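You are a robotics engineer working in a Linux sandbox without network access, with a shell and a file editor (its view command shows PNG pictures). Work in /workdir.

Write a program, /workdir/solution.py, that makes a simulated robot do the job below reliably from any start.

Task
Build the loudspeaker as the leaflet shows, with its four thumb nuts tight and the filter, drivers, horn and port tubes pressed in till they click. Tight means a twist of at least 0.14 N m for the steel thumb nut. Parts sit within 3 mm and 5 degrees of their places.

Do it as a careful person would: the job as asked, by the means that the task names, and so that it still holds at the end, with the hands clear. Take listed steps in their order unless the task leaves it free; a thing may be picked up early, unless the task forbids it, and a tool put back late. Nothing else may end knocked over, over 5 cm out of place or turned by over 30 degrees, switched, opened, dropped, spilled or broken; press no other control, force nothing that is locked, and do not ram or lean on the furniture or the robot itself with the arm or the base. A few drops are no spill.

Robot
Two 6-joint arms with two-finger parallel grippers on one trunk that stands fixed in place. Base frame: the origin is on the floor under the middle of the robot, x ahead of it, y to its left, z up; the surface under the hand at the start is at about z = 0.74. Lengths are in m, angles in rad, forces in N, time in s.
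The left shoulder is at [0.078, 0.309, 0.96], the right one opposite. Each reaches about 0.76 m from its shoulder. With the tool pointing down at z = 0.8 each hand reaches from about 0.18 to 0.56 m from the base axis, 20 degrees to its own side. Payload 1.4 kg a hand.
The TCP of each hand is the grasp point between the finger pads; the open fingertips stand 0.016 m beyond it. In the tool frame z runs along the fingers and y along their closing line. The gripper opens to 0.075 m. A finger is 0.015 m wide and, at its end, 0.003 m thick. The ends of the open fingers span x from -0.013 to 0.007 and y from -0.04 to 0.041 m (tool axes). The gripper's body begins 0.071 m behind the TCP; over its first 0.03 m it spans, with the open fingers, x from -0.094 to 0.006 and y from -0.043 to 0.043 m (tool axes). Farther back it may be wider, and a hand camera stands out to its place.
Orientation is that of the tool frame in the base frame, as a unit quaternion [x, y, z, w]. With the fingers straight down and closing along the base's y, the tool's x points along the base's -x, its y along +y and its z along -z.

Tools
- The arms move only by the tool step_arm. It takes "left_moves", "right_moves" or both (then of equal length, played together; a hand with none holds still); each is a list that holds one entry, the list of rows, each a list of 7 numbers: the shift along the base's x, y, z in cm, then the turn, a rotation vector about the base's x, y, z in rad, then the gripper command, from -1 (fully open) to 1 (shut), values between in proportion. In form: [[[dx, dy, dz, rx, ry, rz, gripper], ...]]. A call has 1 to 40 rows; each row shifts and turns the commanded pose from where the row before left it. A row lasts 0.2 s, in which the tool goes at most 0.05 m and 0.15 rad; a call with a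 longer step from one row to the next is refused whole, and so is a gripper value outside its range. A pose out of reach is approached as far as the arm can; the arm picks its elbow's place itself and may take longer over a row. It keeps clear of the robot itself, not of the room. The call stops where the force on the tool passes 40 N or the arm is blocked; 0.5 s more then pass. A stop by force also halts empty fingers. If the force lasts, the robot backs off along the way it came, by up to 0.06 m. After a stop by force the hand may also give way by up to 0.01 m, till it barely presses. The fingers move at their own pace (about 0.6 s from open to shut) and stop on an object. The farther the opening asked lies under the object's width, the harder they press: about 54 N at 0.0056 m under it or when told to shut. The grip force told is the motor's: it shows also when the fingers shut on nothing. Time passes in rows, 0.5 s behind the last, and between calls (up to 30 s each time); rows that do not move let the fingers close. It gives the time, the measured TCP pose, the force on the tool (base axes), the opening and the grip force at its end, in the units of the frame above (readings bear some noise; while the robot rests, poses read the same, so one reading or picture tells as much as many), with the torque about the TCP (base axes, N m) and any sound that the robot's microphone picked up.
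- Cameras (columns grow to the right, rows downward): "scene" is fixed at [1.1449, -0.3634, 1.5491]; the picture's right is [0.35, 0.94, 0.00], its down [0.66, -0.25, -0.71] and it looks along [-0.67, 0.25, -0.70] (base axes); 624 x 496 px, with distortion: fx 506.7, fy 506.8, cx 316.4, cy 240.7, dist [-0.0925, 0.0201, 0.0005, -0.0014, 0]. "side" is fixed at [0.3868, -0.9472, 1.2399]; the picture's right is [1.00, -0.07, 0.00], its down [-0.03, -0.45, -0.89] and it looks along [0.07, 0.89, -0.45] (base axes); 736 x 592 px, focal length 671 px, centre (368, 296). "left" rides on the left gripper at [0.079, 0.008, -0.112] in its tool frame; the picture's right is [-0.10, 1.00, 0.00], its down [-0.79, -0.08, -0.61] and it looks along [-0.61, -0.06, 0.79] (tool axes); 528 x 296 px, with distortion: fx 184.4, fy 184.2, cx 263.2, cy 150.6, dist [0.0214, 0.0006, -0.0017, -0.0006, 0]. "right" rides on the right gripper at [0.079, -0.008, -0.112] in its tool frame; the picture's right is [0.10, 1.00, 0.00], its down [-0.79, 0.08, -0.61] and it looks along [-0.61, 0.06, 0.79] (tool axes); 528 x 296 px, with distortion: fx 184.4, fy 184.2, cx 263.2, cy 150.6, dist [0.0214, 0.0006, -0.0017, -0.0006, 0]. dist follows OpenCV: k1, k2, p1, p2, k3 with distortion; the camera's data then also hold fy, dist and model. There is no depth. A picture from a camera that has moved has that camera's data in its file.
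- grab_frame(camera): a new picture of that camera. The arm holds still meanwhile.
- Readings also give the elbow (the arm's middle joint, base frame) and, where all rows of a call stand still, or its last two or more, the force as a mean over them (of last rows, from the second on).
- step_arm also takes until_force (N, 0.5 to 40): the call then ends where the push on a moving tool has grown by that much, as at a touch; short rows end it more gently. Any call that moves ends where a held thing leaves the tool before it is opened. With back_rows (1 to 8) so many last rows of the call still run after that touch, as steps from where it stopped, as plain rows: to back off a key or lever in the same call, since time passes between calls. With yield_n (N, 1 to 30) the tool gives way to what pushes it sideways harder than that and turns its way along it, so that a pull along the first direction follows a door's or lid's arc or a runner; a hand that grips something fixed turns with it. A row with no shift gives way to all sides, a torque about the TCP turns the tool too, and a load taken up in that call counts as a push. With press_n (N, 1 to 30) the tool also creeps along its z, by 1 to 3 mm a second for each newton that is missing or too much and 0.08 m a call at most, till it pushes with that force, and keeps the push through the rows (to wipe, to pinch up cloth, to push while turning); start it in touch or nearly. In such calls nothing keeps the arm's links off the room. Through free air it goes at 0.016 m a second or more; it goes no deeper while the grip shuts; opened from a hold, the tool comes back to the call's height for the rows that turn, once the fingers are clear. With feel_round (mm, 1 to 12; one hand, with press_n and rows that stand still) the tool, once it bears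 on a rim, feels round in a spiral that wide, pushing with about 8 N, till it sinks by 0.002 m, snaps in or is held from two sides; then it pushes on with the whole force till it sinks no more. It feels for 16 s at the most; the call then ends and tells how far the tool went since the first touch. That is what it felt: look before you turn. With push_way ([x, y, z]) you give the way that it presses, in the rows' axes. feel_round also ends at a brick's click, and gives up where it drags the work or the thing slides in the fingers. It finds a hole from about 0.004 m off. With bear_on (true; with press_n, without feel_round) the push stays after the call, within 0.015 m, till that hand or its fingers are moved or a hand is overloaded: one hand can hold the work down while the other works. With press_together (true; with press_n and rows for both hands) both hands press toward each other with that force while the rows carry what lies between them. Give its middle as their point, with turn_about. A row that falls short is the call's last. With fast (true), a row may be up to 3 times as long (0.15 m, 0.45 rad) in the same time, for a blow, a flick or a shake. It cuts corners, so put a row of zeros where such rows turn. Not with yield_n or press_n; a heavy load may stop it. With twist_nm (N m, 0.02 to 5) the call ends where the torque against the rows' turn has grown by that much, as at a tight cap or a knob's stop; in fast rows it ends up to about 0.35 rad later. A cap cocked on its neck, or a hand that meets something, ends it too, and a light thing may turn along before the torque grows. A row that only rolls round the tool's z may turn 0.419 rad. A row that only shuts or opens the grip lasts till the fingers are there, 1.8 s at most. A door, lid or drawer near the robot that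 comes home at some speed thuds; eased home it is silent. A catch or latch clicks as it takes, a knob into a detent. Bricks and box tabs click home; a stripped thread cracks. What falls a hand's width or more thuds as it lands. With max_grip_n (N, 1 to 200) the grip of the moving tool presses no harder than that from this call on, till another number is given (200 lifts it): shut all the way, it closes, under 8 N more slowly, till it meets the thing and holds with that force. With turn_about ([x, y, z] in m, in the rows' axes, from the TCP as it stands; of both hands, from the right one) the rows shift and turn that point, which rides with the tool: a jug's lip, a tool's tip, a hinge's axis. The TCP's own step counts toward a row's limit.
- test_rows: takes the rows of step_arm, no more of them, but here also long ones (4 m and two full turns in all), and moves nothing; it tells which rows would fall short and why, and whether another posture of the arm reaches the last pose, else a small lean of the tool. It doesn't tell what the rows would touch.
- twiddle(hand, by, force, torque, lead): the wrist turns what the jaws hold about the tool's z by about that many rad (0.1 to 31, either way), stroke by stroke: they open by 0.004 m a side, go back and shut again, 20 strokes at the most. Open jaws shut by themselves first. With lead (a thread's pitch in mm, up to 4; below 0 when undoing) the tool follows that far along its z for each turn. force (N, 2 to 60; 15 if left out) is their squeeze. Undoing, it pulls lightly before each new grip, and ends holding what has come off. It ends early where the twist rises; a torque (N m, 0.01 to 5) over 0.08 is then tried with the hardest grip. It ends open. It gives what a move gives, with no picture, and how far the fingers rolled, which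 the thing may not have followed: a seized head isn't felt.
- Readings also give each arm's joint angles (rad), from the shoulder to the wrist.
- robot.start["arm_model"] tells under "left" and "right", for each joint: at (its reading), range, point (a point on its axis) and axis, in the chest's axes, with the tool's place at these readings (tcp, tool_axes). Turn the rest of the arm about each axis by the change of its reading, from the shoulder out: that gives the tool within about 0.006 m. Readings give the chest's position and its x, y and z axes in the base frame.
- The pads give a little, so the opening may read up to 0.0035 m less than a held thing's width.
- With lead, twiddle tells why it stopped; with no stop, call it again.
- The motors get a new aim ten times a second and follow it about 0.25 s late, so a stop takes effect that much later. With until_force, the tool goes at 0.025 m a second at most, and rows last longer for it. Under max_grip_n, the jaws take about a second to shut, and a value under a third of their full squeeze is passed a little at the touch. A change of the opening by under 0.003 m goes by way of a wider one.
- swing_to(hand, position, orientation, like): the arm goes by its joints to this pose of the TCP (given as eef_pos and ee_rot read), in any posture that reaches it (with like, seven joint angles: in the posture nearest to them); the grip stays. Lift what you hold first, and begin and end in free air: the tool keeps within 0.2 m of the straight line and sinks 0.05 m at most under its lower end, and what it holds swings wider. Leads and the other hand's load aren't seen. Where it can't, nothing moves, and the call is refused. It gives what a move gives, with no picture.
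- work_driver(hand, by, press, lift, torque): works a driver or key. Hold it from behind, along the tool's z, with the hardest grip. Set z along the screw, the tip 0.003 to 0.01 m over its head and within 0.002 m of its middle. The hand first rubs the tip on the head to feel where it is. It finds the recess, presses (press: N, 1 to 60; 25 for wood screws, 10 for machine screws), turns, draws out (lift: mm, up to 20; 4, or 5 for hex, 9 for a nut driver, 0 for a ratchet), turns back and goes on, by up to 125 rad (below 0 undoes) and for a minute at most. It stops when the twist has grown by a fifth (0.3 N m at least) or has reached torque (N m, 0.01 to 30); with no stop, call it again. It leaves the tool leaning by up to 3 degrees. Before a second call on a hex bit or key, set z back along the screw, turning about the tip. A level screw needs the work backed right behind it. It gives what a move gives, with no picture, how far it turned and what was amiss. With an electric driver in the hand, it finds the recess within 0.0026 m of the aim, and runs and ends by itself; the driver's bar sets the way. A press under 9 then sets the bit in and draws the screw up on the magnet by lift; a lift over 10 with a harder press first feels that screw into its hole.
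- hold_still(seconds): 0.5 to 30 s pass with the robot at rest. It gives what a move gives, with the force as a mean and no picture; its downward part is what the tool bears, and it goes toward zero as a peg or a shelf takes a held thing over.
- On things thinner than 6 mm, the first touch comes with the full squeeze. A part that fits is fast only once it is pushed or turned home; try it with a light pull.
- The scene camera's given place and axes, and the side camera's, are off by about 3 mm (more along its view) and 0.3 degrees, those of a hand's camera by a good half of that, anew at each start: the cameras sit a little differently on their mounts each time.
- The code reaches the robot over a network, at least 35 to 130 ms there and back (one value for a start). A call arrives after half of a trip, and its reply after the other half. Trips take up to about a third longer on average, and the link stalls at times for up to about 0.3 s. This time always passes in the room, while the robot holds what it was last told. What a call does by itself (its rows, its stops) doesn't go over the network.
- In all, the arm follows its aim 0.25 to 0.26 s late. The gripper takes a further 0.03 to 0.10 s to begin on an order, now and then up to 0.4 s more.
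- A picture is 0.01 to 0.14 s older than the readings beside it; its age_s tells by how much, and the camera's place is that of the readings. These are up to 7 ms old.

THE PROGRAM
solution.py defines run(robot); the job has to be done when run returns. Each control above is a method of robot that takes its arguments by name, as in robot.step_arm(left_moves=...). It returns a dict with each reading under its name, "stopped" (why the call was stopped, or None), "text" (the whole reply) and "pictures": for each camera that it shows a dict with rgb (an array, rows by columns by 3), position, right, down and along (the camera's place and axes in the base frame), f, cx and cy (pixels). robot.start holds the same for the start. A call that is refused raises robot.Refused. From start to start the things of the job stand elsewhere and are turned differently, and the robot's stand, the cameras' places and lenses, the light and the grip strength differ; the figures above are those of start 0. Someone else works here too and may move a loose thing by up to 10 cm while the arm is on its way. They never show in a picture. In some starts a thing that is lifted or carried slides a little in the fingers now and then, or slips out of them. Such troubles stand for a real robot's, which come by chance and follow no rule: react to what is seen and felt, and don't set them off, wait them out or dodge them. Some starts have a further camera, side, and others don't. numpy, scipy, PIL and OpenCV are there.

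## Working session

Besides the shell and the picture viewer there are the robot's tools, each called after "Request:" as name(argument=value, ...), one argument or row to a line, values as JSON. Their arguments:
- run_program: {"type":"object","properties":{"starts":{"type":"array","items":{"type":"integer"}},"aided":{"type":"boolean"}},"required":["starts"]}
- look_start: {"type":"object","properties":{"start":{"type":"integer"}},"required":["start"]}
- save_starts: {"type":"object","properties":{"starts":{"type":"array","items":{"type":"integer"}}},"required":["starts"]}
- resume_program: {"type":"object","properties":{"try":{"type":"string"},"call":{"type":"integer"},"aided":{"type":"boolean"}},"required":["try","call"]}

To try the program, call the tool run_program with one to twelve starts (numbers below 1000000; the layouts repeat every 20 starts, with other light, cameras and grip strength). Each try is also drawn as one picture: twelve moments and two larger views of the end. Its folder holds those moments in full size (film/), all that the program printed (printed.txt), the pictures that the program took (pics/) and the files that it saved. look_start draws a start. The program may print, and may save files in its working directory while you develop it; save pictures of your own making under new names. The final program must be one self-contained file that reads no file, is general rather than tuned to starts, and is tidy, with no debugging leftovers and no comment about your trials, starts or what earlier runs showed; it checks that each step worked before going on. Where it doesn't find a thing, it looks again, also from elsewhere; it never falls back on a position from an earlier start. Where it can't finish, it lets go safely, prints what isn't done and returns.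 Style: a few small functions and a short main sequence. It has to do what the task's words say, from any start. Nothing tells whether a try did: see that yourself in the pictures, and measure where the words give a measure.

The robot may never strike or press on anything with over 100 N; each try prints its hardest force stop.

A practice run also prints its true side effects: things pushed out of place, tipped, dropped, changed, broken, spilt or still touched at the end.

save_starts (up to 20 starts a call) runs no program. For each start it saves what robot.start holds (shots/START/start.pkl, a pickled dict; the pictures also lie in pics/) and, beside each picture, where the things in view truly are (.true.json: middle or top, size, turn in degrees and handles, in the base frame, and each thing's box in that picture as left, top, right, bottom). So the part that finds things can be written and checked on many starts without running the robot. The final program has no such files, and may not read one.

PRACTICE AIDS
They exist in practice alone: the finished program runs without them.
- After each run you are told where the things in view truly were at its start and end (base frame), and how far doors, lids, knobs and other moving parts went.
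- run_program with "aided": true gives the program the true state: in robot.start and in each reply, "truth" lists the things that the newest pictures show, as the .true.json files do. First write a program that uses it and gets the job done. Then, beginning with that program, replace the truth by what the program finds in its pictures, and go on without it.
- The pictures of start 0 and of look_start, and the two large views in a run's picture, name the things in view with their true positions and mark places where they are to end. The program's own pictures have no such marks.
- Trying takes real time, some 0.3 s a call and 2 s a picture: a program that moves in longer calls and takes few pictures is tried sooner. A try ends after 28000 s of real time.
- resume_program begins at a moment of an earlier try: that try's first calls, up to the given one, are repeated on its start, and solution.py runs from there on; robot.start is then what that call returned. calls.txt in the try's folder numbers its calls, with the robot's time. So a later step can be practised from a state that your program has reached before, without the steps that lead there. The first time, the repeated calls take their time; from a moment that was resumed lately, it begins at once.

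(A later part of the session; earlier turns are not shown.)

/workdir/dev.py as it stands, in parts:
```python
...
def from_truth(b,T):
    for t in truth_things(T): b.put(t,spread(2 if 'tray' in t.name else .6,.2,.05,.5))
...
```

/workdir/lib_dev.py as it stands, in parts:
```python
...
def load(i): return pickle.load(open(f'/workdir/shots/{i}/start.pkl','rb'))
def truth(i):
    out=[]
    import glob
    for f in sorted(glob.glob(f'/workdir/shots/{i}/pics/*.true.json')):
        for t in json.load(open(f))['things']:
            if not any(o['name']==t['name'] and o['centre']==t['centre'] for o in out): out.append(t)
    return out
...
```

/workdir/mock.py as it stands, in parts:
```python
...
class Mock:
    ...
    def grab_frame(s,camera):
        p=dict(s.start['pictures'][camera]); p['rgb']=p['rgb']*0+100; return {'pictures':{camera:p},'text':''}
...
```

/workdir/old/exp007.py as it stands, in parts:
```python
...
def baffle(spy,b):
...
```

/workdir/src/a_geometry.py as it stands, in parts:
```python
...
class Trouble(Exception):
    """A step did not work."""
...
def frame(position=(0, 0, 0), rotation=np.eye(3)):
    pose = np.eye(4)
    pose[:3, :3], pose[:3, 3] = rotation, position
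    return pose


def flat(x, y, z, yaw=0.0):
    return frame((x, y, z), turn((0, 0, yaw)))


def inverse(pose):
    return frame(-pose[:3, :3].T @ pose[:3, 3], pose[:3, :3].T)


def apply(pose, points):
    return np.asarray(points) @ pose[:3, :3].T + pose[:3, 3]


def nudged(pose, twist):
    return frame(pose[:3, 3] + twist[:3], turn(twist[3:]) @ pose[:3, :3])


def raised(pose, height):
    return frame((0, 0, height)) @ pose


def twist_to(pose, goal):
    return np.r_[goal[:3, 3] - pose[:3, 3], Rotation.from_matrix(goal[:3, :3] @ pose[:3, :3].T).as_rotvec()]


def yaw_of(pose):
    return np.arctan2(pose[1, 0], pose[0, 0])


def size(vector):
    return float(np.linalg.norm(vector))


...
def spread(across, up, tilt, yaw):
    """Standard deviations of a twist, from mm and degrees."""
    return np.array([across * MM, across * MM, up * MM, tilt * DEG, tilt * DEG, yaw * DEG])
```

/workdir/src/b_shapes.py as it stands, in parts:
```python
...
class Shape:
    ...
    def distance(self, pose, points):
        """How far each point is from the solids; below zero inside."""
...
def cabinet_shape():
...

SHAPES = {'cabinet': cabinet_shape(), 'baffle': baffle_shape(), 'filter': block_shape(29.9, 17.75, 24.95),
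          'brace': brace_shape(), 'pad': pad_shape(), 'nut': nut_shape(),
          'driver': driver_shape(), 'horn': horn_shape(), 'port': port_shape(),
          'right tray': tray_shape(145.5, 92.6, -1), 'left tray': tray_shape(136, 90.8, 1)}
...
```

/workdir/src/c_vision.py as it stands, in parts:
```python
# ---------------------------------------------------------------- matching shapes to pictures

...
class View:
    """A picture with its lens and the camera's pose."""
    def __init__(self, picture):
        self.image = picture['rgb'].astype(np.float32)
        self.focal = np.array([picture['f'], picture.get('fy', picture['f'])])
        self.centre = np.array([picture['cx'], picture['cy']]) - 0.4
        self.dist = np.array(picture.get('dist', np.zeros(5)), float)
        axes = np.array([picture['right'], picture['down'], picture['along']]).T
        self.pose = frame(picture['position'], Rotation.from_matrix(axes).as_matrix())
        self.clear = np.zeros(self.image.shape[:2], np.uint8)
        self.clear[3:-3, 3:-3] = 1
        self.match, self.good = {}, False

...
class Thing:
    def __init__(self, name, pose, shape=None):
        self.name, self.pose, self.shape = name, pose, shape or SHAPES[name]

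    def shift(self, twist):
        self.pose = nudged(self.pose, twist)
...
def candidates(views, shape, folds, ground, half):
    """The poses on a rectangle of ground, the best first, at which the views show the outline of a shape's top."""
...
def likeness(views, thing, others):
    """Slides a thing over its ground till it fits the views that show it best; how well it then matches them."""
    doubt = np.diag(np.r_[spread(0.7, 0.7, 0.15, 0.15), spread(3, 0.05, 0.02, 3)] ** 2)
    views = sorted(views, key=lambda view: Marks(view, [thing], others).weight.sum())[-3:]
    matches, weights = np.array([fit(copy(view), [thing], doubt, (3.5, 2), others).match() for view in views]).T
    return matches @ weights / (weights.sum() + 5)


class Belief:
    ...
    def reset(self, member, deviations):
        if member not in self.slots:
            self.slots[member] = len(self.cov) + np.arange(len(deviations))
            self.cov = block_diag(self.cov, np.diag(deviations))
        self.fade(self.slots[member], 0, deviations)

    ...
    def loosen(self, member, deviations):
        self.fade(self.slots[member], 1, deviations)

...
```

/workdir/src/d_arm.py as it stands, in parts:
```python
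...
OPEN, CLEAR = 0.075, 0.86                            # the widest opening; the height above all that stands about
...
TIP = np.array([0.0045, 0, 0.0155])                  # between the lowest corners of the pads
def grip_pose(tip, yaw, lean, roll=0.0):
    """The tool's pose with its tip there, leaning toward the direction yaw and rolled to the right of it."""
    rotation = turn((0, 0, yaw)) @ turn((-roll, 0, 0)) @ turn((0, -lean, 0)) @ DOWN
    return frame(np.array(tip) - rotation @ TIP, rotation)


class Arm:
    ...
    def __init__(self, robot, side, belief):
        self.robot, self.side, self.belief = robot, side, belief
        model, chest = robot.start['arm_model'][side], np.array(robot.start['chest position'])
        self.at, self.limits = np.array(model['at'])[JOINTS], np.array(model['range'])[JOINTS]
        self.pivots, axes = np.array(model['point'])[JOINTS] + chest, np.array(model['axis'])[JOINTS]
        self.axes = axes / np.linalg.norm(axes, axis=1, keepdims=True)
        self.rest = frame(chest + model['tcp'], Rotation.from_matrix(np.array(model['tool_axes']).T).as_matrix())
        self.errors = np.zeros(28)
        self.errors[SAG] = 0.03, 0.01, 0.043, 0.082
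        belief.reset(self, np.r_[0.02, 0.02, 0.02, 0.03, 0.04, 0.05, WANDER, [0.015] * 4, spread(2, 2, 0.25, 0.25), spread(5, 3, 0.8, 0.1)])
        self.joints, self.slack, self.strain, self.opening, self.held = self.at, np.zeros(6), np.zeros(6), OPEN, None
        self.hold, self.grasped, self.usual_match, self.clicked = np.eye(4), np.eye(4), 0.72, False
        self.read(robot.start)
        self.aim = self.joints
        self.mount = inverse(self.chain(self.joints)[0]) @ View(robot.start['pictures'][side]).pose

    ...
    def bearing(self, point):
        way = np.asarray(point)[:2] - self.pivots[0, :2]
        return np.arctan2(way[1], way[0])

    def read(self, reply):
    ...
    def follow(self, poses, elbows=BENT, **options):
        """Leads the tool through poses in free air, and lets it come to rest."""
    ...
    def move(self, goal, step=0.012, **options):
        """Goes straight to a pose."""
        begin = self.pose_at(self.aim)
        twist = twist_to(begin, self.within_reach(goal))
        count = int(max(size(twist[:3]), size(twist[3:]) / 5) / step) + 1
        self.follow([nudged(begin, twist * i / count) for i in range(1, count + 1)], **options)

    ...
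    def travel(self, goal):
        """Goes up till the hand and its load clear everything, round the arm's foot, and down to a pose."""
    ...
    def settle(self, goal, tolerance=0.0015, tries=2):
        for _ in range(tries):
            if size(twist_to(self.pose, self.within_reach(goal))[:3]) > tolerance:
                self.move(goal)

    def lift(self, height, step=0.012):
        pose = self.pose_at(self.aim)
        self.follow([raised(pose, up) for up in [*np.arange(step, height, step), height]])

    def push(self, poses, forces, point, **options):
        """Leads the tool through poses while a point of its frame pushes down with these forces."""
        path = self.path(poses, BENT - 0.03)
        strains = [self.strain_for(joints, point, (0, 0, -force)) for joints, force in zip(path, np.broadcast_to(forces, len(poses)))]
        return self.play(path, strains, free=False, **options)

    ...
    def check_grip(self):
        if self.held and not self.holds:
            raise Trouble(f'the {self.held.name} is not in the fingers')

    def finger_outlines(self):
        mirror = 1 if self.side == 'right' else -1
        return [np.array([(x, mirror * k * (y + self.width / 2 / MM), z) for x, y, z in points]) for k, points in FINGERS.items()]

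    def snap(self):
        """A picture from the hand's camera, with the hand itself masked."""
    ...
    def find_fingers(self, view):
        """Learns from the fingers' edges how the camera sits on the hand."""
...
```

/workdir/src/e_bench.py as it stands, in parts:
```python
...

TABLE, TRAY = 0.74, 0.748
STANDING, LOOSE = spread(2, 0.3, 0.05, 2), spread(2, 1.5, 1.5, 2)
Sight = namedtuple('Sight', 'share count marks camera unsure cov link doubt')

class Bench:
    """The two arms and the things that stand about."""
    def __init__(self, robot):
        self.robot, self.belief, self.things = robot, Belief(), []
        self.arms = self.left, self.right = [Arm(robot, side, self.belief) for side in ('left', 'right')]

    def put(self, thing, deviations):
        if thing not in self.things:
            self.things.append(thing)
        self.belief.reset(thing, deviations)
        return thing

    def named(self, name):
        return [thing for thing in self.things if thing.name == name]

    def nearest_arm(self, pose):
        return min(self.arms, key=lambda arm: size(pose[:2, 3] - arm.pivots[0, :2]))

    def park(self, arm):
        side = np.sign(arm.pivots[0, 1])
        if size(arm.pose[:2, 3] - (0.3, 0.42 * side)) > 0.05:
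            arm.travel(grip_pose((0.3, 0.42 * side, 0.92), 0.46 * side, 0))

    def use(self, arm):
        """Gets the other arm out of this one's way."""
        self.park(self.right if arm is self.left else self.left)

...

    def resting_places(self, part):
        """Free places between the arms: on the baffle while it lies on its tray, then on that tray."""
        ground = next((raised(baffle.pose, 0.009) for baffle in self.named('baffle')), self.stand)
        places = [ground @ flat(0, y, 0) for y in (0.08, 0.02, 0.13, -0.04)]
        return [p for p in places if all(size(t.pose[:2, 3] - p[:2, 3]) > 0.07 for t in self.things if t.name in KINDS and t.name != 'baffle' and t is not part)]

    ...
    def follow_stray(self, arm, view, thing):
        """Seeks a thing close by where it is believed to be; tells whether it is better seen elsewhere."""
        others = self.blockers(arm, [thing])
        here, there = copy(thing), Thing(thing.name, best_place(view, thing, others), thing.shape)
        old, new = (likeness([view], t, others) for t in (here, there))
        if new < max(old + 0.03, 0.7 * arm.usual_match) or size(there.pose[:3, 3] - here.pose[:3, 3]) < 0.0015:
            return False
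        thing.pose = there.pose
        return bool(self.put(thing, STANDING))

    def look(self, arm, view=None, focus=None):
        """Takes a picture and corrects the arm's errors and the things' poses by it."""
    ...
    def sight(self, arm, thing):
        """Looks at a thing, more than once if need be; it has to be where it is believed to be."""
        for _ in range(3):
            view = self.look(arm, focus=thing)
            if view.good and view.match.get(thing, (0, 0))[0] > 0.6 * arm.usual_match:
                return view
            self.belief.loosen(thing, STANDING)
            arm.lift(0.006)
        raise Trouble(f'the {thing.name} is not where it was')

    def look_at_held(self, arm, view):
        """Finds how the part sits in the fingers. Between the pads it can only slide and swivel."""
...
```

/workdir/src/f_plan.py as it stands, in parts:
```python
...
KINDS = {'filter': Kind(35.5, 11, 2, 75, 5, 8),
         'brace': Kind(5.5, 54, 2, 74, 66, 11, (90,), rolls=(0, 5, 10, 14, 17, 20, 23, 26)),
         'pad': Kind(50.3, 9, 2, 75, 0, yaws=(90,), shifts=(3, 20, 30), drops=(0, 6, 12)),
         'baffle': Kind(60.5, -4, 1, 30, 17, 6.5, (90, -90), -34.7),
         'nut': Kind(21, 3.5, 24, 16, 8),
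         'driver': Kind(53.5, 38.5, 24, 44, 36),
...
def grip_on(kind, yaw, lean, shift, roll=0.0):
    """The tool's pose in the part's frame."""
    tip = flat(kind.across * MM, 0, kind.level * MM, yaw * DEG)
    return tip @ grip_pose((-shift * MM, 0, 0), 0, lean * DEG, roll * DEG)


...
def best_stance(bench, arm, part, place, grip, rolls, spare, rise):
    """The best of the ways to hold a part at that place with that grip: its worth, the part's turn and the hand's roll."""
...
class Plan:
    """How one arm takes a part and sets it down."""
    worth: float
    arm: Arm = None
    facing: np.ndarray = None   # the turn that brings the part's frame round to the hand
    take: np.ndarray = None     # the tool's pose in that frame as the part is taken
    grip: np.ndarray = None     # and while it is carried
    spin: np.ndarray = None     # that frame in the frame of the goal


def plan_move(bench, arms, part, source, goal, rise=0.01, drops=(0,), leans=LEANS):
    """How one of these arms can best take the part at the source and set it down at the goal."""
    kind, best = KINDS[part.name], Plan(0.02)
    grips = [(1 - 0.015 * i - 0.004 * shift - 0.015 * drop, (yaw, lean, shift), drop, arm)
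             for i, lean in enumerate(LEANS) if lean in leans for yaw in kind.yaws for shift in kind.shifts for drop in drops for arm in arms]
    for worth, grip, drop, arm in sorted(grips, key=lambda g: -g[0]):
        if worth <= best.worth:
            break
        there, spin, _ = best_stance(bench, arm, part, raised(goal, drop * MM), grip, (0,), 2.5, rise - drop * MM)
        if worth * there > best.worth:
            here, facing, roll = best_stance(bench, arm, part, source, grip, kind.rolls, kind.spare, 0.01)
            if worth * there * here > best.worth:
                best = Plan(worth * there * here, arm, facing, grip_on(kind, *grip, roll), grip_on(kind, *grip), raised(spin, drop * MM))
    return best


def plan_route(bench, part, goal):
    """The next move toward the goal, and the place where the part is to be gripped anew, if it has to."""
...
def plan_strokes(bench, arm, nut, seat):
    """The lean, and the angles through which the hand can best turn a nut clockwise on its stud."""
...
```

```bash
cd /workdir; cat > src/g_find.py <<'E'
# ---------------------------------------------------------------- finding things

STOCK = {'left': {'driver': 4, 'horn': 1, 'port': 2}, 'right': {'pad': 2, 'filter': 1, 'brace': 2, 'nut': 4}}
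# Where each hand looks from: x, how far to its side of the cabinet, z, and its outward yaw and lean in degrees.
LOOKOUTS = [(0.38, 0.15, 0.96, -20, 22), (0.42, 0.33, 0.95, -5, 28), (0.48, 0.4, 0.92, -15, 30),
            (0.53, 0.33, 0.95, 0, 24), (0.5, 0.25, 0.92, 20, 28), (0.4, 0.33, 0.89, 0, 8)]


def seek(views, model, ground, half, known, count=1):
    """Where on a rectangle of ground the views best show things like the model, clear of those already known."""
    def apart(pose, things):
        return all(t.shape.distance(t.pose, [apply(pose, (0, 0, 0.006))])[0] > 0.004 for t in things)

    folds = KINDS[model.name].folds if model.name in KINDS else 2
    likely, found = [], []
    for score, pose in islice((c for c in candidates(views, model.shape, folds, ground, half) if apart(c[1], known)), count + 5):
        thing = Thing(model.name, pose, model.shape)
        thing.likeness = likeness(views, thing, known)
        thing.worth = thing.likeness * score ** 0.3
        likely.append(thing)
    for thing in sorted(likely, key=lambda t: -t.worth):
        if thing.likeness > 0.5 and apart(thing.pose, found):
            found.append(thing)
    return found[:count]


def find_cabinet(bench):
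    """Finds the cabinet with the fixed camera. The arms fold in, one by one, if they hide it."""
    camera, found = bench.robot.start['pictures']['scene']['position'], []
    for arm in [None, *sorted(bench.arms, key=lambda arm: size(arm.pivots[0] - camera))]:
        if arm:
            bench.use(arm)
            arm.travel(flat(*arm.pivots[0, :2], 0, -arm.outward * np.pi / 3) @ grip_pose((0.24, 0, 0.98), 0, 0))
        view = View(bench.robot.grab_frame(camera='scene')['pictures']['scene'])
        found += seek([view], bench.cabinet, *WORKTOP, [])
        if any(thing.likeness > 0.72 for thing in found):
            break
    if not found:
        raise Trouble('the cabinet is not in sight')
    bench.cabinet.pose = max(found, key=lambda thing: thing.worth).pose
    bench.put(bench.cabinet, ROUGH)


def lookouts(bench, aside=0.0):
    middle = bench.cabinet.pose[1, 3]
    return [(arm, grip_pose((x - abs(aside), middle + arm.outward * (y + aside), z), arm.outward * yaw * DEG, lean * DEG))
            for arm in bench.arms for x, y, z, yaw, lean in LOOKOUTS]


def look_from(bench, arm, pose):
    bench.use(arm)
    arm.travel(pose)
    view = arm.snap()
    arm.find_fingers(view)
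    bench.look(arm, view)
    view.from_cabinet = inverse(bench.cabinet.pose) @ view.pose
    return view


def note(bench, views, name, count, ground, half, deviations):
    """Adds the things of one kind that are still missing, as far as the views show them."""
    missing = count - len(bench.named(name))
    for thing in seek(views, Thing(name, ground), ground, half, bench.things, missing) if missing else []:
        bench.put(thing, deviations)
    return len(bench.named(name)) == count


def take_stock(bench, views):
    """Finds the baffle, the trays to both sides of the cabinet and the parts on them; tells whether that is all."""
    found = [note(bench, views, 'baffle', 1, raised(WORKTOP[0], BATTENS), WORKTOP[1], ROUGH)]
    for arm in bench.arms:
        beside = flat(WORKTOP[0][0, 3], bench.cabinet.pose[1, 3] + arm.outward * 0.35, TABLE)
        found.append(note(bench, views, f'{arm.side} tray', 1, beside, (0.15, 0.12), ROUGH))
        for tray in bench.named(f'{arm.side} tray'):
            found += [note(bench, views, name, count, raised(tray.pose, TRAY), TRAY_HALF, STANDING) for name, count in STOCK[arm.side].items()]
    return all(found)


def survey(bench):
    """Finds all that is needed, from other places if something is missing."""
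    find_cabinet(bench)
    views = []
    for aside in (0, 0.03, -0.03):
        views += [view for view in (look_from(bench, *spot) for spot in lookouts(bench, aside)) if view.good]
        for view in views:
            view.pose = bench.cabinet.pose @ view.from_cabinet
        if views and take_stock(bench, views):
            break
    if not bench.named('baffle'):
        raise Trouble('the baffle is not in sight')
    bench.stand = raised(bench.named('baffle')[0].pose, TRAY - BATTENS)


def best_guess(bench, views, thing, seat):
    """Where the views best show a lost thing: on whatever it can stand on, or on its way into its seat."""
    guesses = []
    if thing is bench.cabinet:
        guesses += seek(views, thing, *WORKTOP, [])
    elif thing.name == 'baffle':
        guesses += seek(views, thing, raised(WORKTOP[0], BATTENS), WORKTOP[1], bench.things)
    else:
        guesses += [guess for ground, half in bench.grounds() for guess in seek(views, thing, ground, half, bench.things)
                    if abs(bench.level_at(guess.pose) - guess.pose[2, 3]) < 0.003]
    for height in np.arange(0.001, KINDS[thing.name].entry * MM + 0.002, 0.003) if thing.name in KINDS else []:
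        guesses.append(Thing(thing.name, raised(bench.cabinet.pose @ seat, height)))
        guesses[-1].likeness = likeness(views, guesses[-1], bench.things)
    return max(guesses, key=lambda guess: guess.likeness, default=None)


def find_again(bench, thing, seat):
    """Looks for a lost thing, first around the place where it was last, then from all the lookouts."""
    last, arm = thing.pose, bench.nearest_arm(thing.pose)
    bench.forget(thing)
    around = [(arm, flat(*last[:2, 3], 0, arm.bearing(last[:3, 3]) + yaw) @ grip_pose((-0.04, 0, 0.91), 0, 0.4)) for yaw in (0.5, -0.5)]
    views, guesses = [], []
    for spot in around + sorted(lookouts(bench), key=lambda spot: size(spot[1][:3, 3] - last[:3, 3])):
        views.append(look_from(bench, *spot))
        guess = best_guess(bench, views[-4:], thing, seat) if len(views) > 1 else None
        guesses += [guess] if guess else []
        best = max(guesses, key=lambda guess: guess.likeness, default=None)
        if best and best.likeness > 0.7 - 0.01 * len(views):
            thing.pose = best.pose
            bench.put(thing, spread(3, 1, 0.3, 3))
            return
    raise Trouble(f'the {thing.name} is not in sight, or it has fallen over')
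E
cat > src/h_steps.py <<'E'
# ---------------------------------------------------------------- handling the parts

PITCH, THREAD = 0.001, 0.0055   # of the studs, and how high a nut sits on one before it is turned
TIGHT = 0.22                    # N m, with a margin over what the nuts need


def offset(arm, seat):
    """Where the foot of the held part is in the frame of its seat."""
    return (inverse(seat) @ arm.pose @ arm.hold)[:3, 3]


def grasp(bench, part, plan):
    """Comes down over the part by sight and closes the fingers on it."""
    arm, kind = plan.arm, KINDS[part.name]
    bench.use(arm)
    part.pose = part.pose @ plan.facing
    arm.opening = (kind.width + 2 * plan.spare) * MM
    arm.travel(raised(part.pose @ plan.take, 0.035))
    bench.belief.loosen(part, STANDING)
    bench.sight(arm, part)
    arm.settle(raised(part.pose @ plan.take, 0.035), 0.007, 1)
    arm.move(part.pose @ plan.take)
    bench.sight(arm, part)
    arm.settle(part.pose @ plan.take)
    slip = twist_to(inverse(plan.take), inverse(arm.pose) @ part.pose) * (1, 0, 1, 0, 1, 0)
    arm.grip(0, 10 if part.name == 'brace' else 200)
    arm.held, arm.clicked = part, False
    arm.hold = arm.grasped = nudged(inverse(plan.grip), slip)
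    bench.forget(part)
    arm.check_grip()


def line_up(bench, arm, seat, heights, landmark=None):
    """Brings the held part over the seat, which is asked anew after each look, and down to these heights."""
    for height in heights:
        tool = raised(seat(), height) @ inverse(arm.hold)
        arm.travel(tool) if height == heights[0] else arm.move(tool)
        view = bench.sight(arm, landmark) if landmark else bench.look(arm)
        if (arm.pose @ arm.hold)[2, 3] > TABLE + 0.05:
            bench.look_at_held(arm, view)
    arm.settle(raised(seat(), heights[-1]) @ inverse(arm.hold), 0.0012)


def circle(arm, seat, radius, heights, forces, count=8):
    """Leads the held part once round its seat while it pushes down."""
    angles = np.arange(1, count + 1) * 2 * np.pi / count
    poses = [seat @ flat(radius * np.cos(a), radius * np.sin(a), z, radius * np.sin(2 * a + radius / MM)) @ inverse(arm.hold)
             for a, z in zip(angles, np.linspace(*heights, count))]
    arm.push(poses, np.linspace(*forces, count), arm.hold[:3, 3])
    arm.check_grip()


def feed(arm, seat, low):
    """Lowers the held part to this height over its seat. Where it is caught, it circles ever wider."""
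    radius, height = 0, offset(arm, seat)[2]
    while height > low and not arm.clicked:
        if radius > 0.015:
            return False
        if radius:
            circle(arm, seat, radius, (height, height), (1.5, 1.5))
        else:
            circle(arm, seat, 0.0005, (height - 0.002, max(height - 0.007, low - 0.002)), (0.5, 0.5), 4)
        before, height = height, offset(arm, seat)[2]
        radius = 0 if before - height > 0.002 else max(radius * 1.35, 0.002)
    return True


def let_go(bench, arm):
    """Opens the fingers a little and draws the hand up; the part is where it was held."""
    part, arm.held = arm.held, None
    part.pose = arm.pose @ arm.hold
    arm.grip(max(arm.width, KINDS[part.name].width * MM) + 0.007)
    bench.put(part, LOOSE)
    arm.lift(max(0.84 - apply(arm.pose, TIP)[2], 0.035))


def set_down(bench, arm, spot):
    """Stands the held part on a flat place."""
    part = arm.held
    line_up(bench, arm, lambda: spot, (0.025,))
    arm.move(raised(spot, -0.001) @ inverse(arm.hold), 0.006, free=False)
    let_go(bench, arm)
    part.pose = flat(*part.pose[:2, 3], spot[2, 3], yaw_of(part.pose))
    bench.put(part, STANDING)
    bench.look(arm, focus=part)


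def square_up(bench, arm):
    """Stands the held brace on a flat place, so that it sits square and deep in the fingers."""
    brace = arm.held
    brace.pose = bench.resting_places(brace)[-1] @ flat(0, 0, 0, -np.pi / 2)
    arm.grip(0)
    arm.travel(raised(brace.pose, 0.02) @ inverse(arm.hold))
    bench.look(arm)
    arm.grip(0, 12)
    arm.move(raised(brace.pose, 0.009) @ inverse(arm.hold), 0.004)
    for _ in range(3):
        height = offset(arm, brace.pose)[2]
        circle(arm, brace.pose, 0.001, (height - 0.001, height - 0.004), (1, 1.5), 5)
    standing = flat(*(arm.pose @ arm.hold)[:2, 3], brace.pose[2, 3], yaw_of(arm.pose @ arm.hold))
    arm.grip(0.009)
    arm.move(raised(standing, -0.003) @ inverse(arm.hold), 0.003)
    arm.grip(0)
    slip = twist_to(arm.hold, inverse(arm.pose) @ standing) * (1, 0, 1, 0, 1, 0)
    arm.hold = arm.grasped = nudged(arm.hold, slip)
    arm.check_grip()


def lay_in(bench, arm, seat):
    arm.move(seat @ inverse(arm.hold), 0.004, free=False)
    return True


def lay_on(bench, arm, seat):
    return feed(arm, seat, 0.003)


def slide_in(bench, arm, seat):
    """Feeds the held brace down its slots; a light grip lets them straighten it."""
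    if not feed(arm, seat, 0.045):
        return False
    arm.grip(0, 6)
    if feed(arm, seat, 0.002):
        return True
    arm.grip(0)
    return False


def snap_in(bench, arm, seat):
    """Presses the held part in till it clicks. Each new try is set on a little to one side."""
    part = arm.held
    for count in range(9 if feed(arm, seat, 0.0055) else 0):
        spot = seat @ flat(0, 0, 0, 2.4 * count) @ flat(0.0011 * count ** 0.5, 0, 0, -2.4 * count)
        if count:
            circle(arm, spot, 0, (0.009, 0.009), (-1, -1), 3)
            part.fast = offset(arm, seat)[2] < 0.0015
            if part.fast:
                break
            arm.move(raised(spot, 0.007) @ inverse(arm.hold), free=False)
        for forces in ((1, 4), (4, 8), (8, 12)):
            if not arm.clicked:
                circle(arm, spot, 0.0007, (0, 0), forces, 4)
        part.fast = arm.clicked
        circle(arm, spot, 0, (0, 0), (2, 0), 2)
        if part.fast:
            break
    return part.fast


def centred(arm, stud):
    """The stud's place, corrected by the fingers that are closed on its nut."""
    across = arm.pose[:3, 1] * (1, 1, 0)
    return frame(across * 0.7 * (across @ (apply(arm.pose, TIP) - stud[:3, 3]))) @ stud if arm.holds else stud


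def screw_down(bench, arm, seat):
    """Turns the held nut down its stud, stroke by stroke, till two strokes in a row meet a tight nut's twist."""
    nut, kind, stud = arm.held, KINDS['nut'], seat.copy()
    stud[:3, :3] = bench.cabinet.pose[:3, :3]
    if not feed(arm, seat, THREAD + 0.001):
        return False
    lean, (first, *_, last) = plan_strokes(bench, arm, nut, stud)
    angles, grip, stops = np.linspace(first, last, int((first - last) / 0.13) + 2), grip_on(kind, 0, lean, kind.shifts[0]), 0

    def stroke():
        return [stud @ flat(0, 0, max(THREAD - 4 * nut.turns * PITCH, 0.001), angle) @ grip for angle in angles]

    for _ in range(int(10 * 2 * np.pi / (first - last))):
        stop = arm.push(stroke() + stroke()[-1:], 1 if nut.turns < 1.5 else 0, TIP, twist_nm=TIGHT)
        reached = np.argmin([size(twist_to(arm.pose, pose)[3:]) for pose in stroke()])
        nut.turns += (first - angles[reached]) / (2 * np.pi)
        stops = stops + 1 if stop and 'reach' not in stop and nut.turns > 3.5 else 0
        nut.fast = stops == 2
        if nut.fast:
            return True
        stud, arm.held = centred(arm, stud), None
        arm.grip(0.037)
        arm.follow(stroke()[reached::-1])
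        arm.settle(stroke()[0], 0.0025, 1)
        arm.grip(0)
        arm.held, arm.hold = nut, inverse(arm.pose) @ stud @ flat(0, 0, max(THREAD - nut.turns * PITCH, 0), first)
        arm.check_grip()
        stud = centred(arm, stud)
    raise Trouble('the nut does not get tight')


SEATING = {'filter': snap_in, 'brace': slide_in, 'pad': lay_in, 'baffle': lay_on, 'nut': screw_down,
           'driver': snap_in, 'horn': snap_in, 'port': snap_in}


def set_in(bench, plan, seat):
    """Sets the held part into its seat in the cabinet, lets go, and looks how it sits."""
    arm, cabinet, part, spin = plan.arm, bench.cabinet, plan.arm.held, plan.spin
    kind = KINDS[part.name]
    if part.name == 'nut':
        spin = flat(0, 0, 0, plan_strokes(bench, arm, part, cabinet.pose @ seat)[1][0])
    for _ in range(3):
        if not on_stud(bench, part, seat):
            line_up(bench, arm, lambda: cabinet.pose @ seat @ spin, (kind.hover * MM - spin[2, 3], (kind.entry + 4) * MM), cabinet)
        if SEATING[part.name](bench, arm, cabinet.pose @ seat @ spin):
            break
    else:
        arm.lift(kind.hover * MM)
        raise Trouble(f'the {part.name} does not go in')
    let_go(bench, arm)
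    bench.belief.loosen(cabinet, spread(1, 0.1, 0.02, 0.3))
    part.pose = flat(*part.pose[:2, 3], (cabinet.pose @ seat)[2, 3], yaw_of(part.pose))
    bench.put(part, spread(3, 0.3, 0.1, 3) if part.name == 'pad' else spread(1, 3, 1, 1))
    bench.look(arm) if part.fast else bench.sight(arm, part)


def on_stud(bench, part, seat):
    return part.name == 'nut' and size((bench.cabinet.pose @ seat - part.pose)[:2, 3]) < 0.004


def move_part(bench, part, seat):
    """Takes the part to its seat, or to a place from where it can be taken there."""
    plan, spot = plan_route(bench, part, bench.cabinet.pose @ seat)
    grasp(bench, part, plan)
    if not on_stud(bench, part, seat):
        part.turns = 0
        plan.arm.lift(0.045 if part.name == 'brace' else 0.025, 0.005)
    if part.name == 'brace':
        square_up(bench, plan.arm)
    set_in(bench, plan, seat) if spot is None else set_down(bench, plan.arm, spot @ plan.spin)


def free_hands(bench, seat):
    """Leaves a held part in its seat if it has got there, or else puts it back, and lifts the open hands."""
    for arm in bench.arms:
        if arm.held:
            arm.held.fast |= arm.clicked
            away = offset(arm, bench.cabinet.pose @ seat)
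            if arm.holds and (size(away[:2]) > 0.01 or away[2] > KINDS[arm.held.name].entry * MM):
                set_down(bench, arm, arm.held.pose)
            else:
                let_go(bench, arm)
        if arm.pose[2, 3] < CLEAR:
            arm.lift(CLEAR - arm.pose[2, 3])


def sits(bench, part, seat, tolerance):
    """Whether the part is in its place: fast, or, if it only lies there, seen to be near enough."""
    if SEATING[part.name] in (snap_in, screw_down):
        return part.fast
    error, folds = inverse(bench.cabinet.pose @ seat) @ part.pose, KINDS[part.name].folds
    return size(error[:3, 3]) < tolerance and np.cos(folds * yaw_of(error)) > np.cos(folds * 4 * DEG)


def fit_part(bench, name, seat):
    """Fits the handiest part of this kind; after a mishap it finds the part again and begins anew."""
    goal = bench.cabinet.pose @ seat
    part = min(bench.named(name), key=lambda thing: size(thing.pose[:2, 3] - (0.3, goal[1, 3])), default=Thing(name, goal))
    for attempt in range(8):
        for thing in (bench.cabinet, part):
            if thing not in bench.things:
                find_again(bench, thing, seat)
        try:
            if not sits(bench, part, seat, 0.0022 + 0.0001 * attempt):
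                move_part(bench, part, seat)
        except Trouble as trouble:
            print(f'Trying again: {trouble}.')
            free_hands(bench, seat)
            bench.forget(part)
        if part.fast or part in bench.things and sits(bench, part, seat, 0.0022 + 0.0001 * attempt):
            bench.forget(part)
            bench.cabinet.shape.fitted.append((part.shape, inverse(bench.cabinet.pose) @ part.pose if name == 'pad' else seat))
            return
    raise Trouble(f'the {name} does not get into its place')
E
cat > src/i_main.py <<'E'
# ---------------------------------------------------------------- the job

# The leaflet's steps: each part with its seat in the cabinet's frame.
LEAFLET = [('filter', flat(0, 0, 0.012)),
           *[('brace', flat(0, y, 0.012, np.pi / 2)) for y in (0.032, -0.032)],
           *[('pad', flat(0, y, 0.012)) for y in (0.106, -0.106)],
           ('baffle', flat(0, 0, 0.078)),
           *[('nut', flat(x, y, 0.087)) for x, y in ((-0.046, -0.181), (0.046, 0.181), (-0.046, 0.181), (0.046, -0.181))],
           *[('driver', flat(0.016, y, 0.051)) for y in (-0.125, -0.063, 0.063, 0.125)],
           ('horn', flat(0.016, 0, 0.051)),
           *[('port', flat(-0.036, y, 0.051)) for y in (-0.094, 0.094)]]


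def withdraw(bench):
    """Takes both hands clear of the work."""
    for arm in bench.arms:
        try:
            if arm.held:
                let_go(bench, arm)
            bench.park(arm)
        except (Trouble, bench.robot.Refused) as trouble:
            print(f'The {arm.side} hand is not parked: {trouble}.')


def run(robot):
    bench, steps = Bench(robot), list(LEAFLET)
    try:
        survey(bench)
        while steps:
            fit_part(bench, *steps[0])
            steps.pop(0)
        print('The loudspeaker is built.')
    except (Trouble, robot.Refused) as trouble:
        print(f"Stopped: {trouble}. Not fitted: {', '.join(name for name, _ in steps)}.")
    withdraw(bench)
E
python3 - <<'E'
def sub(f,a,b):
    s=open(f).read(); assert s.count(a)==1,(f,a,s.count(a)); open(f,'w').write(s.replace(a,b))
f='src/e_bench.py'
sub(f,'''TABLE, TRAY = 0.74, 0.748
STANDING, LOOSE = spread(2, 0.3, 0.05, 2), spread(2, 1.5, 1.5, 2)
''','''TABLE, TRAY, BATTENS = 0.74, 0.008, 0.024           # the table's height; that of a tray and of the baffle's rest over it
WORKTOP = flat(0.525, -0.06, TABLE), (0.275, 0.56)  # the middle of the table within reach, and half its size
TRAY_HALF = 0.145, 0.092
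ROUGH, STANDING, LOOSE = spread(5, 0.2, 0.05, 0.6), spread(2, 0.2, 0.05, 2), spread(2, 1.5, 1.5, 2)
''')
sub(f,'''for side in ('left', 'right')]
''','''for side in ('left', 'right')]
        self.cabinet, self.stand = Thing('cabinet', WORKTOP[0], cabinet_shape()), None
''')
sub(f,'''        self.belief.reset(thing, deviations)
        return thing
''','''        self.belief.reset(thing, deviations)

    def forget(self, thing):
        self.things = [other for other in self.things if other is not thing]
''')
sub(f,'''        return bool(self.put(thing, STANDING))
''','''        self.put(thing, STANDING)
        return True
''')
sub(f,'''        side = np.sign(arm.pivots[0, 1])
        if size(arm.pose[:2, 3] - (0.3, 0.42 * side)) > 0.05:
            arm.travel(grip_pose((0.3, 0.42 * side, 0.92), 0.46 * side, 0))
''','''        if size(arm.pose[:2, 3] - (0.3, 0.42 * arm.outward)) > 0.05:
            arm.travel(grip_pose((0.3, 0.42 * arm.outward, 0.92), 0.46 * arm.outward, 0))
''')
sub(f,'''    def resting_places(self, part):
        """Free places between the arms: on the baffle while it lies on its tray, then on that tray."""
        ground = next((raised(baffle.pose, 0.009) for baffle in self.named('baffle')), self.stand)
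        places = [ground @ flat(0, y, 0) for y in (0.08, 0.02, 0.13, -0.04)]
''','''    def middle_ground(self):
        """What is uppermost between the arms: the baffle while it lies on its tray, then that tray."""
        return next((raised(baffle.pose, 0.009) for baffle in self.named('baffle')), self.stand)

    def grounds(self):
        """The flat places that a part may stand on, each with half its size."""
        closed = any(shape is SHAPES['baffle'] for shape, _ in self.cabinet.shape.fitted)
        return [WORKTOP, (self.middle_ground(), (0.07, 0.2)), (raised(self.cabinet.pose, 0.087 if closed else 0.012), (0.065, 0.2)),
                *[(raised(thing.pose, TRAY), TRAY_HALF) for thing in self.things if 'tray' in thing.name]]

    def level_at(self, pose):
        return max([TABLE] + [ground[2, 3] for ground, half in self.grounds() if (abs(inverse(ground) @ pose)[:2, 3] < half).all()])

    def resting_places(self, part):
        """Free places that both arms reach."""
        places = [self.middle_ground() @ flat(0, y, 0) for y in (0.08, 0.02, 0.13, -0.04)]
''')
sub(f,'''            arm.lift(0.006)
        raise''','''            arm.lift(0.006)
        self.forget(thing)
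        raise''')
sub('src/b_shapes.py',"SHAPES = {'cabinet': cabinet_shape(), 'baffle'","SHAPES = {'baffle'")
sub('src/d_arm.py','''        self.robot, self.side, self.belief = robot, side, belief
''','''        self.robot, self.side, self.belief, self.outward = robot, side, belief, 1 if side == 'left' else -1
''')
sub('src/d_arm.py','''        mirror = 1 if self.side == 'right' else -1
        return [np.array([(x, mirror * k *''','''        return [np.array([(x, -self.outward * k *''')
sub('src/c_vision.py','''        self.name, self.pose, self.shape = name, pose, shape or SHAPES[name]
''','''        self.name, self.pose, self.shape = name, pose, shape or SHAPES[name]
        self.fast, self.turns, self.likeness, self.worth = False, 0, 0, 0
''')
f='src/f_plan.py'
sub(f,'''    spin: np.ndarray = None     # that frame in the frame of the goal
''','''    spin: np.ndarray = None     # that frame in the frame of the goal
    spare: float = 0            # between each pad and the part when the hand comes down, in mm
''')
sub(f,'''            here, facing, roll = best_stance(bench, arm, part, source, grip, kind.rolls, kind.spare, 0.01)
            if worth * there * here > best.worth:
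                best = Plan(worth * there * here, arm, facing, grip_on(kind, *grip, roll), grip_on(kind, *grip), raised(spin, drop * MM))
''','''            here, facing, roll = best_stance(bench, arm, part, source, grip, kind.rolls, spare, 0.01)
            if worth * there * here > best.worth:
                best = Plan(worth * there * here, arm, facing, grip_on(kind, *grip, roll), grip_on(kind, *grip), raised(spin, drop * MM), spare)
''')
sub(f,'''    kind, best = KINDS[part.name], Plan(0.02)
''','''    kind, best = KINDS[part.name], Plan(0.02)
    spare = 3 if size((source - goal)[:2, 3]) < 0.03 and part.name == 'pad' else kind.spare
''')
sub('dev.py',"KIND={","SHAPES['cabinet']=cabinet_shape()\nKIND={")
E
cat > build.py <<'E'
import glob
open('/workdir/solution.py','w').write('\n\n'.join(open(f).read().strip('\n')+'\n' for f in sorted(glob.glob('/workdir/src/*.py'))))
E
python3 -m pyflakes --version; cat > t.py <<'E'
from dev import *
from lib_dev import load,truth
for k in range(20):
    R=type('R',(),{'start':load(k)}); b=Bench(R); from_truth(b,truth(k)); c=b.named('cabinet')[0]; b.cabinet.pose=c.pose; b.forget(c); b.put(b.cabinet,ROUGH); b.stand=raised(b.named('baffle')[0].pose,-.016); out=[]
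    for name,seat in LEAFLET:
        goal=b.cabinet.pose@seat; part=min(b.named(name), key=lambda thing: size(thing.pose[:2, 3] - (0.3, goal[1, 3])))
        while True:
            plan,spot=plan_route(b,part,goal)
            if name in('pad','filter','brace','baffle'): out.append('%s %s%.2f l%d%s%s'%(name[:3],plan.arm.side[0],plan.worth,round(np.degrees(np.arccos(min(1,-plan.grip[2,2])))),' D%d'%round(plan.spin[2,3]*1e3) if plan.spin[2,3] else '','>' if spot is not None else ','))
            if spot is None: break
            part.pose=spot@plan.spin
        if name=='pad':
            part.pose=goal@flat(.003,0,0)
            try: out.append('(re %.2f)'%plan_route(b,part,goal)[0].worth)
            except Trouble: out.append('(re NO)')
        b.forget(part); b.cabinet.shape.fitted.append((part.shape,seat))
        if name=='baffle': break
    print(k,*out)
E
python3 t.py
```

```text
0 fil r0.96 l18, bra r0.57 l31, bra r0.43 l23, pad r0.88 l12> pad r0.56 l40 D12, (re NO) pad r0.84 l12, (re 0.85) baf r0.88 l18,
1 fil r0.96 l18, bra r0.58 l27, bra r0.44 l18, pad r0.88 l12> pad l0.77 l27, (re 0.15) pad r0.83 l12, (re 0.84) baf r0.89 l12,
2 fil r0.96 l18, bra r0.57 l27, bra r0.44 l18, pad r0.88 l12> pad r0.64 l34 D6, (re 0.03) pad r0.84 l12, (re 0.86) baf r0.90 l12,
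3 fil r0.96 l18, bra r0.57 l27, bra r0.44 l18, pad r0.88 l12> pad l0.71 l34 D6, (re 0.07) pad r0.84 l12, (re 0.85) baf r0.89 l12,
4 fil r0.96 l18, bra r0.58 l27, bra r0.43 l23, pad r0.87 l12> pad l0.85 l27, (re 0.16) pad r0.79 l23, (re 0.43) baf r0.84 l23,
5 fil r0.96 l18, bra r0.57 l27, bra r0.44 l18, pad r0.87 l12> pad l0.73 l34 D6, (re 0.11) pad r0.84 l12, (re 0.85) baf r0.89 l12,
6 fil r0.96 l18, bra r0.57 l31, bra r0.43 l23, pad r0.88 l12> pad l0.72 l34 D6, (re 0.09) pad r0.84 l12, (re 0.85) baf r0.88 l18,
7 fil r0.96 l18, bra r0.64 l31, bra r0.44 l18, pad r0.88 l12> pad l0.84 l27, (re 0.18) pad r0.84 l12, (re 0.84) baf r0.89 l12,
8 fil r0.96 l18, bra r0.58 l27, bra r0.44 l18, pad r0.87 l12> pad l0.84 l27, (re 0.16) pad r0.83 l12, (re 0.84) baf r0.89 l12,
9 fil r0.96 l18, bra r0.58 l27, bra r0.43 l23, pad r0.88 l12> pad l0.73 l34 D6, (re 0.12) pad r0.83 l12, (re 0.84) baf r0.89 l12,
10 fil r0.96 l18, bra r0.60 l34, bra r0.43 l23, pad r0.87 l12> pad l0.85 l27, (re 0.16) pad r0.05 l0 D12, (re NO) baf r0.84 l23,
11 fil r0.95 l18, bra r0.56 l31, bra r0.43 l23, pad r0.88 l12> pad r0.56 l40 D12, (re NO) pad r0.84 l12, (re 0.86) baf r0.88 l18,
12 fil r0.96 l18, bra r0.58 l27, bra r0.44 l18, pad r0.88 l12> pad l0.84 l27, (re 0.16) pad r0.83 l12, (re 0.83) baf r0.88 l12,
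13 fil r0.96 l18, bra r0.57 l27, bra r0.44 l18, pad r0.88 l12> pad l0.84 l27, (re 0.16) pad r0.84 l12, (re 0.85) baf r0.89 l12,
14 fil r0.95 l18, bra r0.57 l27, bra r0.44 l18, pad r0.88 l12> pad r0.64 l34 D6, (re NO) pad r0.84 l12, (re 0.86) baf r0.90 l12,
15 fil r0.96 l18, bra r0.58 l27, bra r0.43 l23, pad r0.88 l12> pad l0.85 l27, (re 0.26) pad r0.67 l23, (re 0.35) baf r0.86 l18,
16 fil r0.96 l18, bra r0.58 l27, bra r0.43 l18, pad r0.87 l12> pad l0.76 l27, (re 0.14) pad r0.83 l12, (re 0.84) baf r0.89 l12,
17 fil r0.96 l18, bra r0.58 l27, bra r0.43 l23, pad r0.88 l12> pad l0.63 l37 D6, (re NO) pad r0.84 l12, (re 0.85) baf r0.88 l18,
18 fil r0.95 l18, bra r0.56 l31, bra r0.43 l23, pad r0.88 l12> pad r0.56 l40 D12, (re NO) pad r0.84 l12, (re 0.86) baf r0.88 l18,
19 fil r0.93 l23, bra r0.56 l31, bra r0.43 l23, pad r0.88 l12> pad r0.51 l43 D12, (re NO) pad r0.84 l12, (re 0.86) baf r0.86 l23,
python3.13: No module named pyflakes
```

```bash
cd /workdir; for s in 20 22 26 29 31 37 39 24; do echo == $s; awk '/TAKE pad/{p=1} /TAKE baffle/{p=0} p' runs/016_start$s/log.txt | grep -E "TAKE|lined|DONE|held" | cut -c1-130 | sed -n '3,7p'; done
```

```text
== 20
  #128 lined [0.2 0.3 25.8] cab [100.2 165.7 47.0] T[99.6 166.1 45.0 -87.0 1.0]
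#132 t=216 TAKE pad right worth 0.55 lean 43 [396.5 -0.4 773.3]
  #140 held 0.66/42 [-2.7 0.0 -2.0 -0.2 -2.0 0.2] vs grasp [-2.7 -2.0 -2.0]
  #144 lined [0.8 -0.1 6.4] cab [0.8 -0.1 18.4] T[-0.4 0.2 15.0 0.0 2.0]
#148 t=241 DONE pad seen [-0.8 3.3 -0.2] T[-1.3 -1.8 0.0 1.0 0.0] 
== 22
  #130 lined [0.2 0.2 24.3] cab [96.6 164.1 45.3] T[95.7 164.8 44.0 -86.0 1.0]
#134 t=223 TAKE pad right worth 0.64 lean 34 [383.6 -0.4 773.6]
  #142 held 0.62/44 [-2.2 -0.0 -2.2 -0.1 -1.0 0.1] vs grasp [-2.2 -2.2 -1.0]
  #146 lined [0.6 0.7 3.9] cab [0.6 0.7 9.9] T[-1.6 3.2 6.0 0.0 2.0]
#150 t=246 DONE pad seen [0.5 4.7 0.1] T[3.5 1.5 0.0 -3.0 0.0] 
== 26
  #113 lined [0.5 0.5 23.2] cab [100.1 166.5 44.2] T[98.1 166.2 43.0 89.0 1.0]
#117 t=189 TAKE pad right worth 0.67 lean 34 [386.8 1.0 773.2]
  #125 held 0.67/53 [-1.9 -0.3 -1.3 -0.1 -2.0 -0.1] vs grasp [-1.9 -1.3 -2.0]
  #129 lined [-0.8 -0.6 1.4] cab [-0.8 -0.6 7.4] T[-3.8 -2.1 6.0 0.0 2.0]
== 29
  #128 lined [-1.0 -0.5 24.5] cab [112.1 167.5 45.2] T[111.0 168.0 43.0 -90.0 1.0]
#132 t=209 TAKE pad left worth 0.84 lean 27 [384.5 1.2 774.0]
  #143 held 0.72/65 [-1.6 0.1 -0.1 -0.2 -1.7 0.3] vs grasp [-1.6 -0.1 -1.7]
  #147 lined [3.0 -0.7 1.1] cab [-3.0 0.7 1.1] T[-4.0 1.0 0.0 0.0 2.0]
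#151 t=240 DONE pad seen [1.4 -1.8 -0.4] T[-2.0 1.0 0.0 0.0 0.0] 
== 31
  #121 lined [-1.2 -1.2 23.6] cab [91.1 183.3 44.5] T[91.3 182.9 42.0 -84.0 1.0]
#125 t=199 TAKE pad right worth 0.65 lean 34 [379.1 2.6 773.6]
  #134 held 0.62/51 [-1.9 0.3 -1.9 -0.1 -1.7 -0.1] vs grasp [-1.9 -1.9 -1.7]
  #138 lined [-2.0 -2.1 -2.7] cab [-2.0 -2.1 3.3] T[-2.4 1.2 1.0 0.0 2.0]
#142 t=222 DONE pad seen [-2.1 -5.8 -0.1] T[-14.9 -4.9 70.0 3.0 5.0] 
== 37
  #124 lined [0.1 0.8 24.2] cab [106.3 175.6 45.1] T[106.9 174.7 43.0 -88.0 1.0]
#128 t=215 TAKE pad left worth 0.72 lean 34 [381.8 3.9 773.7]
  #137 held 0.70/63 [-2.2 -0.1 -1.5 0.1 -2.3 0.3] vs grasp [-2.2 -1.5 -2.3]
  #141 lined [1.0 0.1 4.9] cab [-1.0 -0.1 10.9] T[0.3 1.1 8.0 0.0 2.0]
#145 t=245 DONE pad seen [-1.6 -0.6 -0.1] T[0.3 1.1 0.0 0.0 0.0] 
== 39
  #158 lined [-0.5 -0.5 25.5] cab [23.5 180.0 46.4] T[24.3 180.0 45.0 -85.0 1.0]
#162 t=266 TAKE pad left worth 0.62 lean 37 [384.2 -60.9 773.6]
  #171 held 0.67/54 [-0.4 0.2 -0.3 -0.2 1.2 -0.0] vs grasp [-0.4 -0.3 1.2]
  #173 held 0.76/54 [-2.4 -0.3 -1.9 0.3 -2.3 0.1] vs grasp [-2.8 -2.2 -1.1]
  #175 lined [22.3 3.3 53.7] cab [-22.3 -3.3 59.7] T[-28.4 0.9 61.0 3.0 6.0]
== 24
  #124 lined [0.5 0.1 24.6] cab [108.4 170.6 45.4] T[108.1 170.0 43.0 86.0 1.0]
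#128 t=205 TAKE pad left worth 0.85 lean 27 [382.8 -8.4 773.9]
  #137 held 0.76/65 [-1.8 0.4 -0.6 -0.2 -2.5 -0.5] vs grasp [-1.8 -0.6 -2.5]
  #140 lined [-0.7 -0.2 3.2] cab [0.7 0.2 3.2] T[0.4 1.4 0.0 -1.0 3.0]
#144 t=233 DONE pad seen [0.3 -0.9 -0.5] T[0.4 1.4 0.0 -1.0 0.0] 
```

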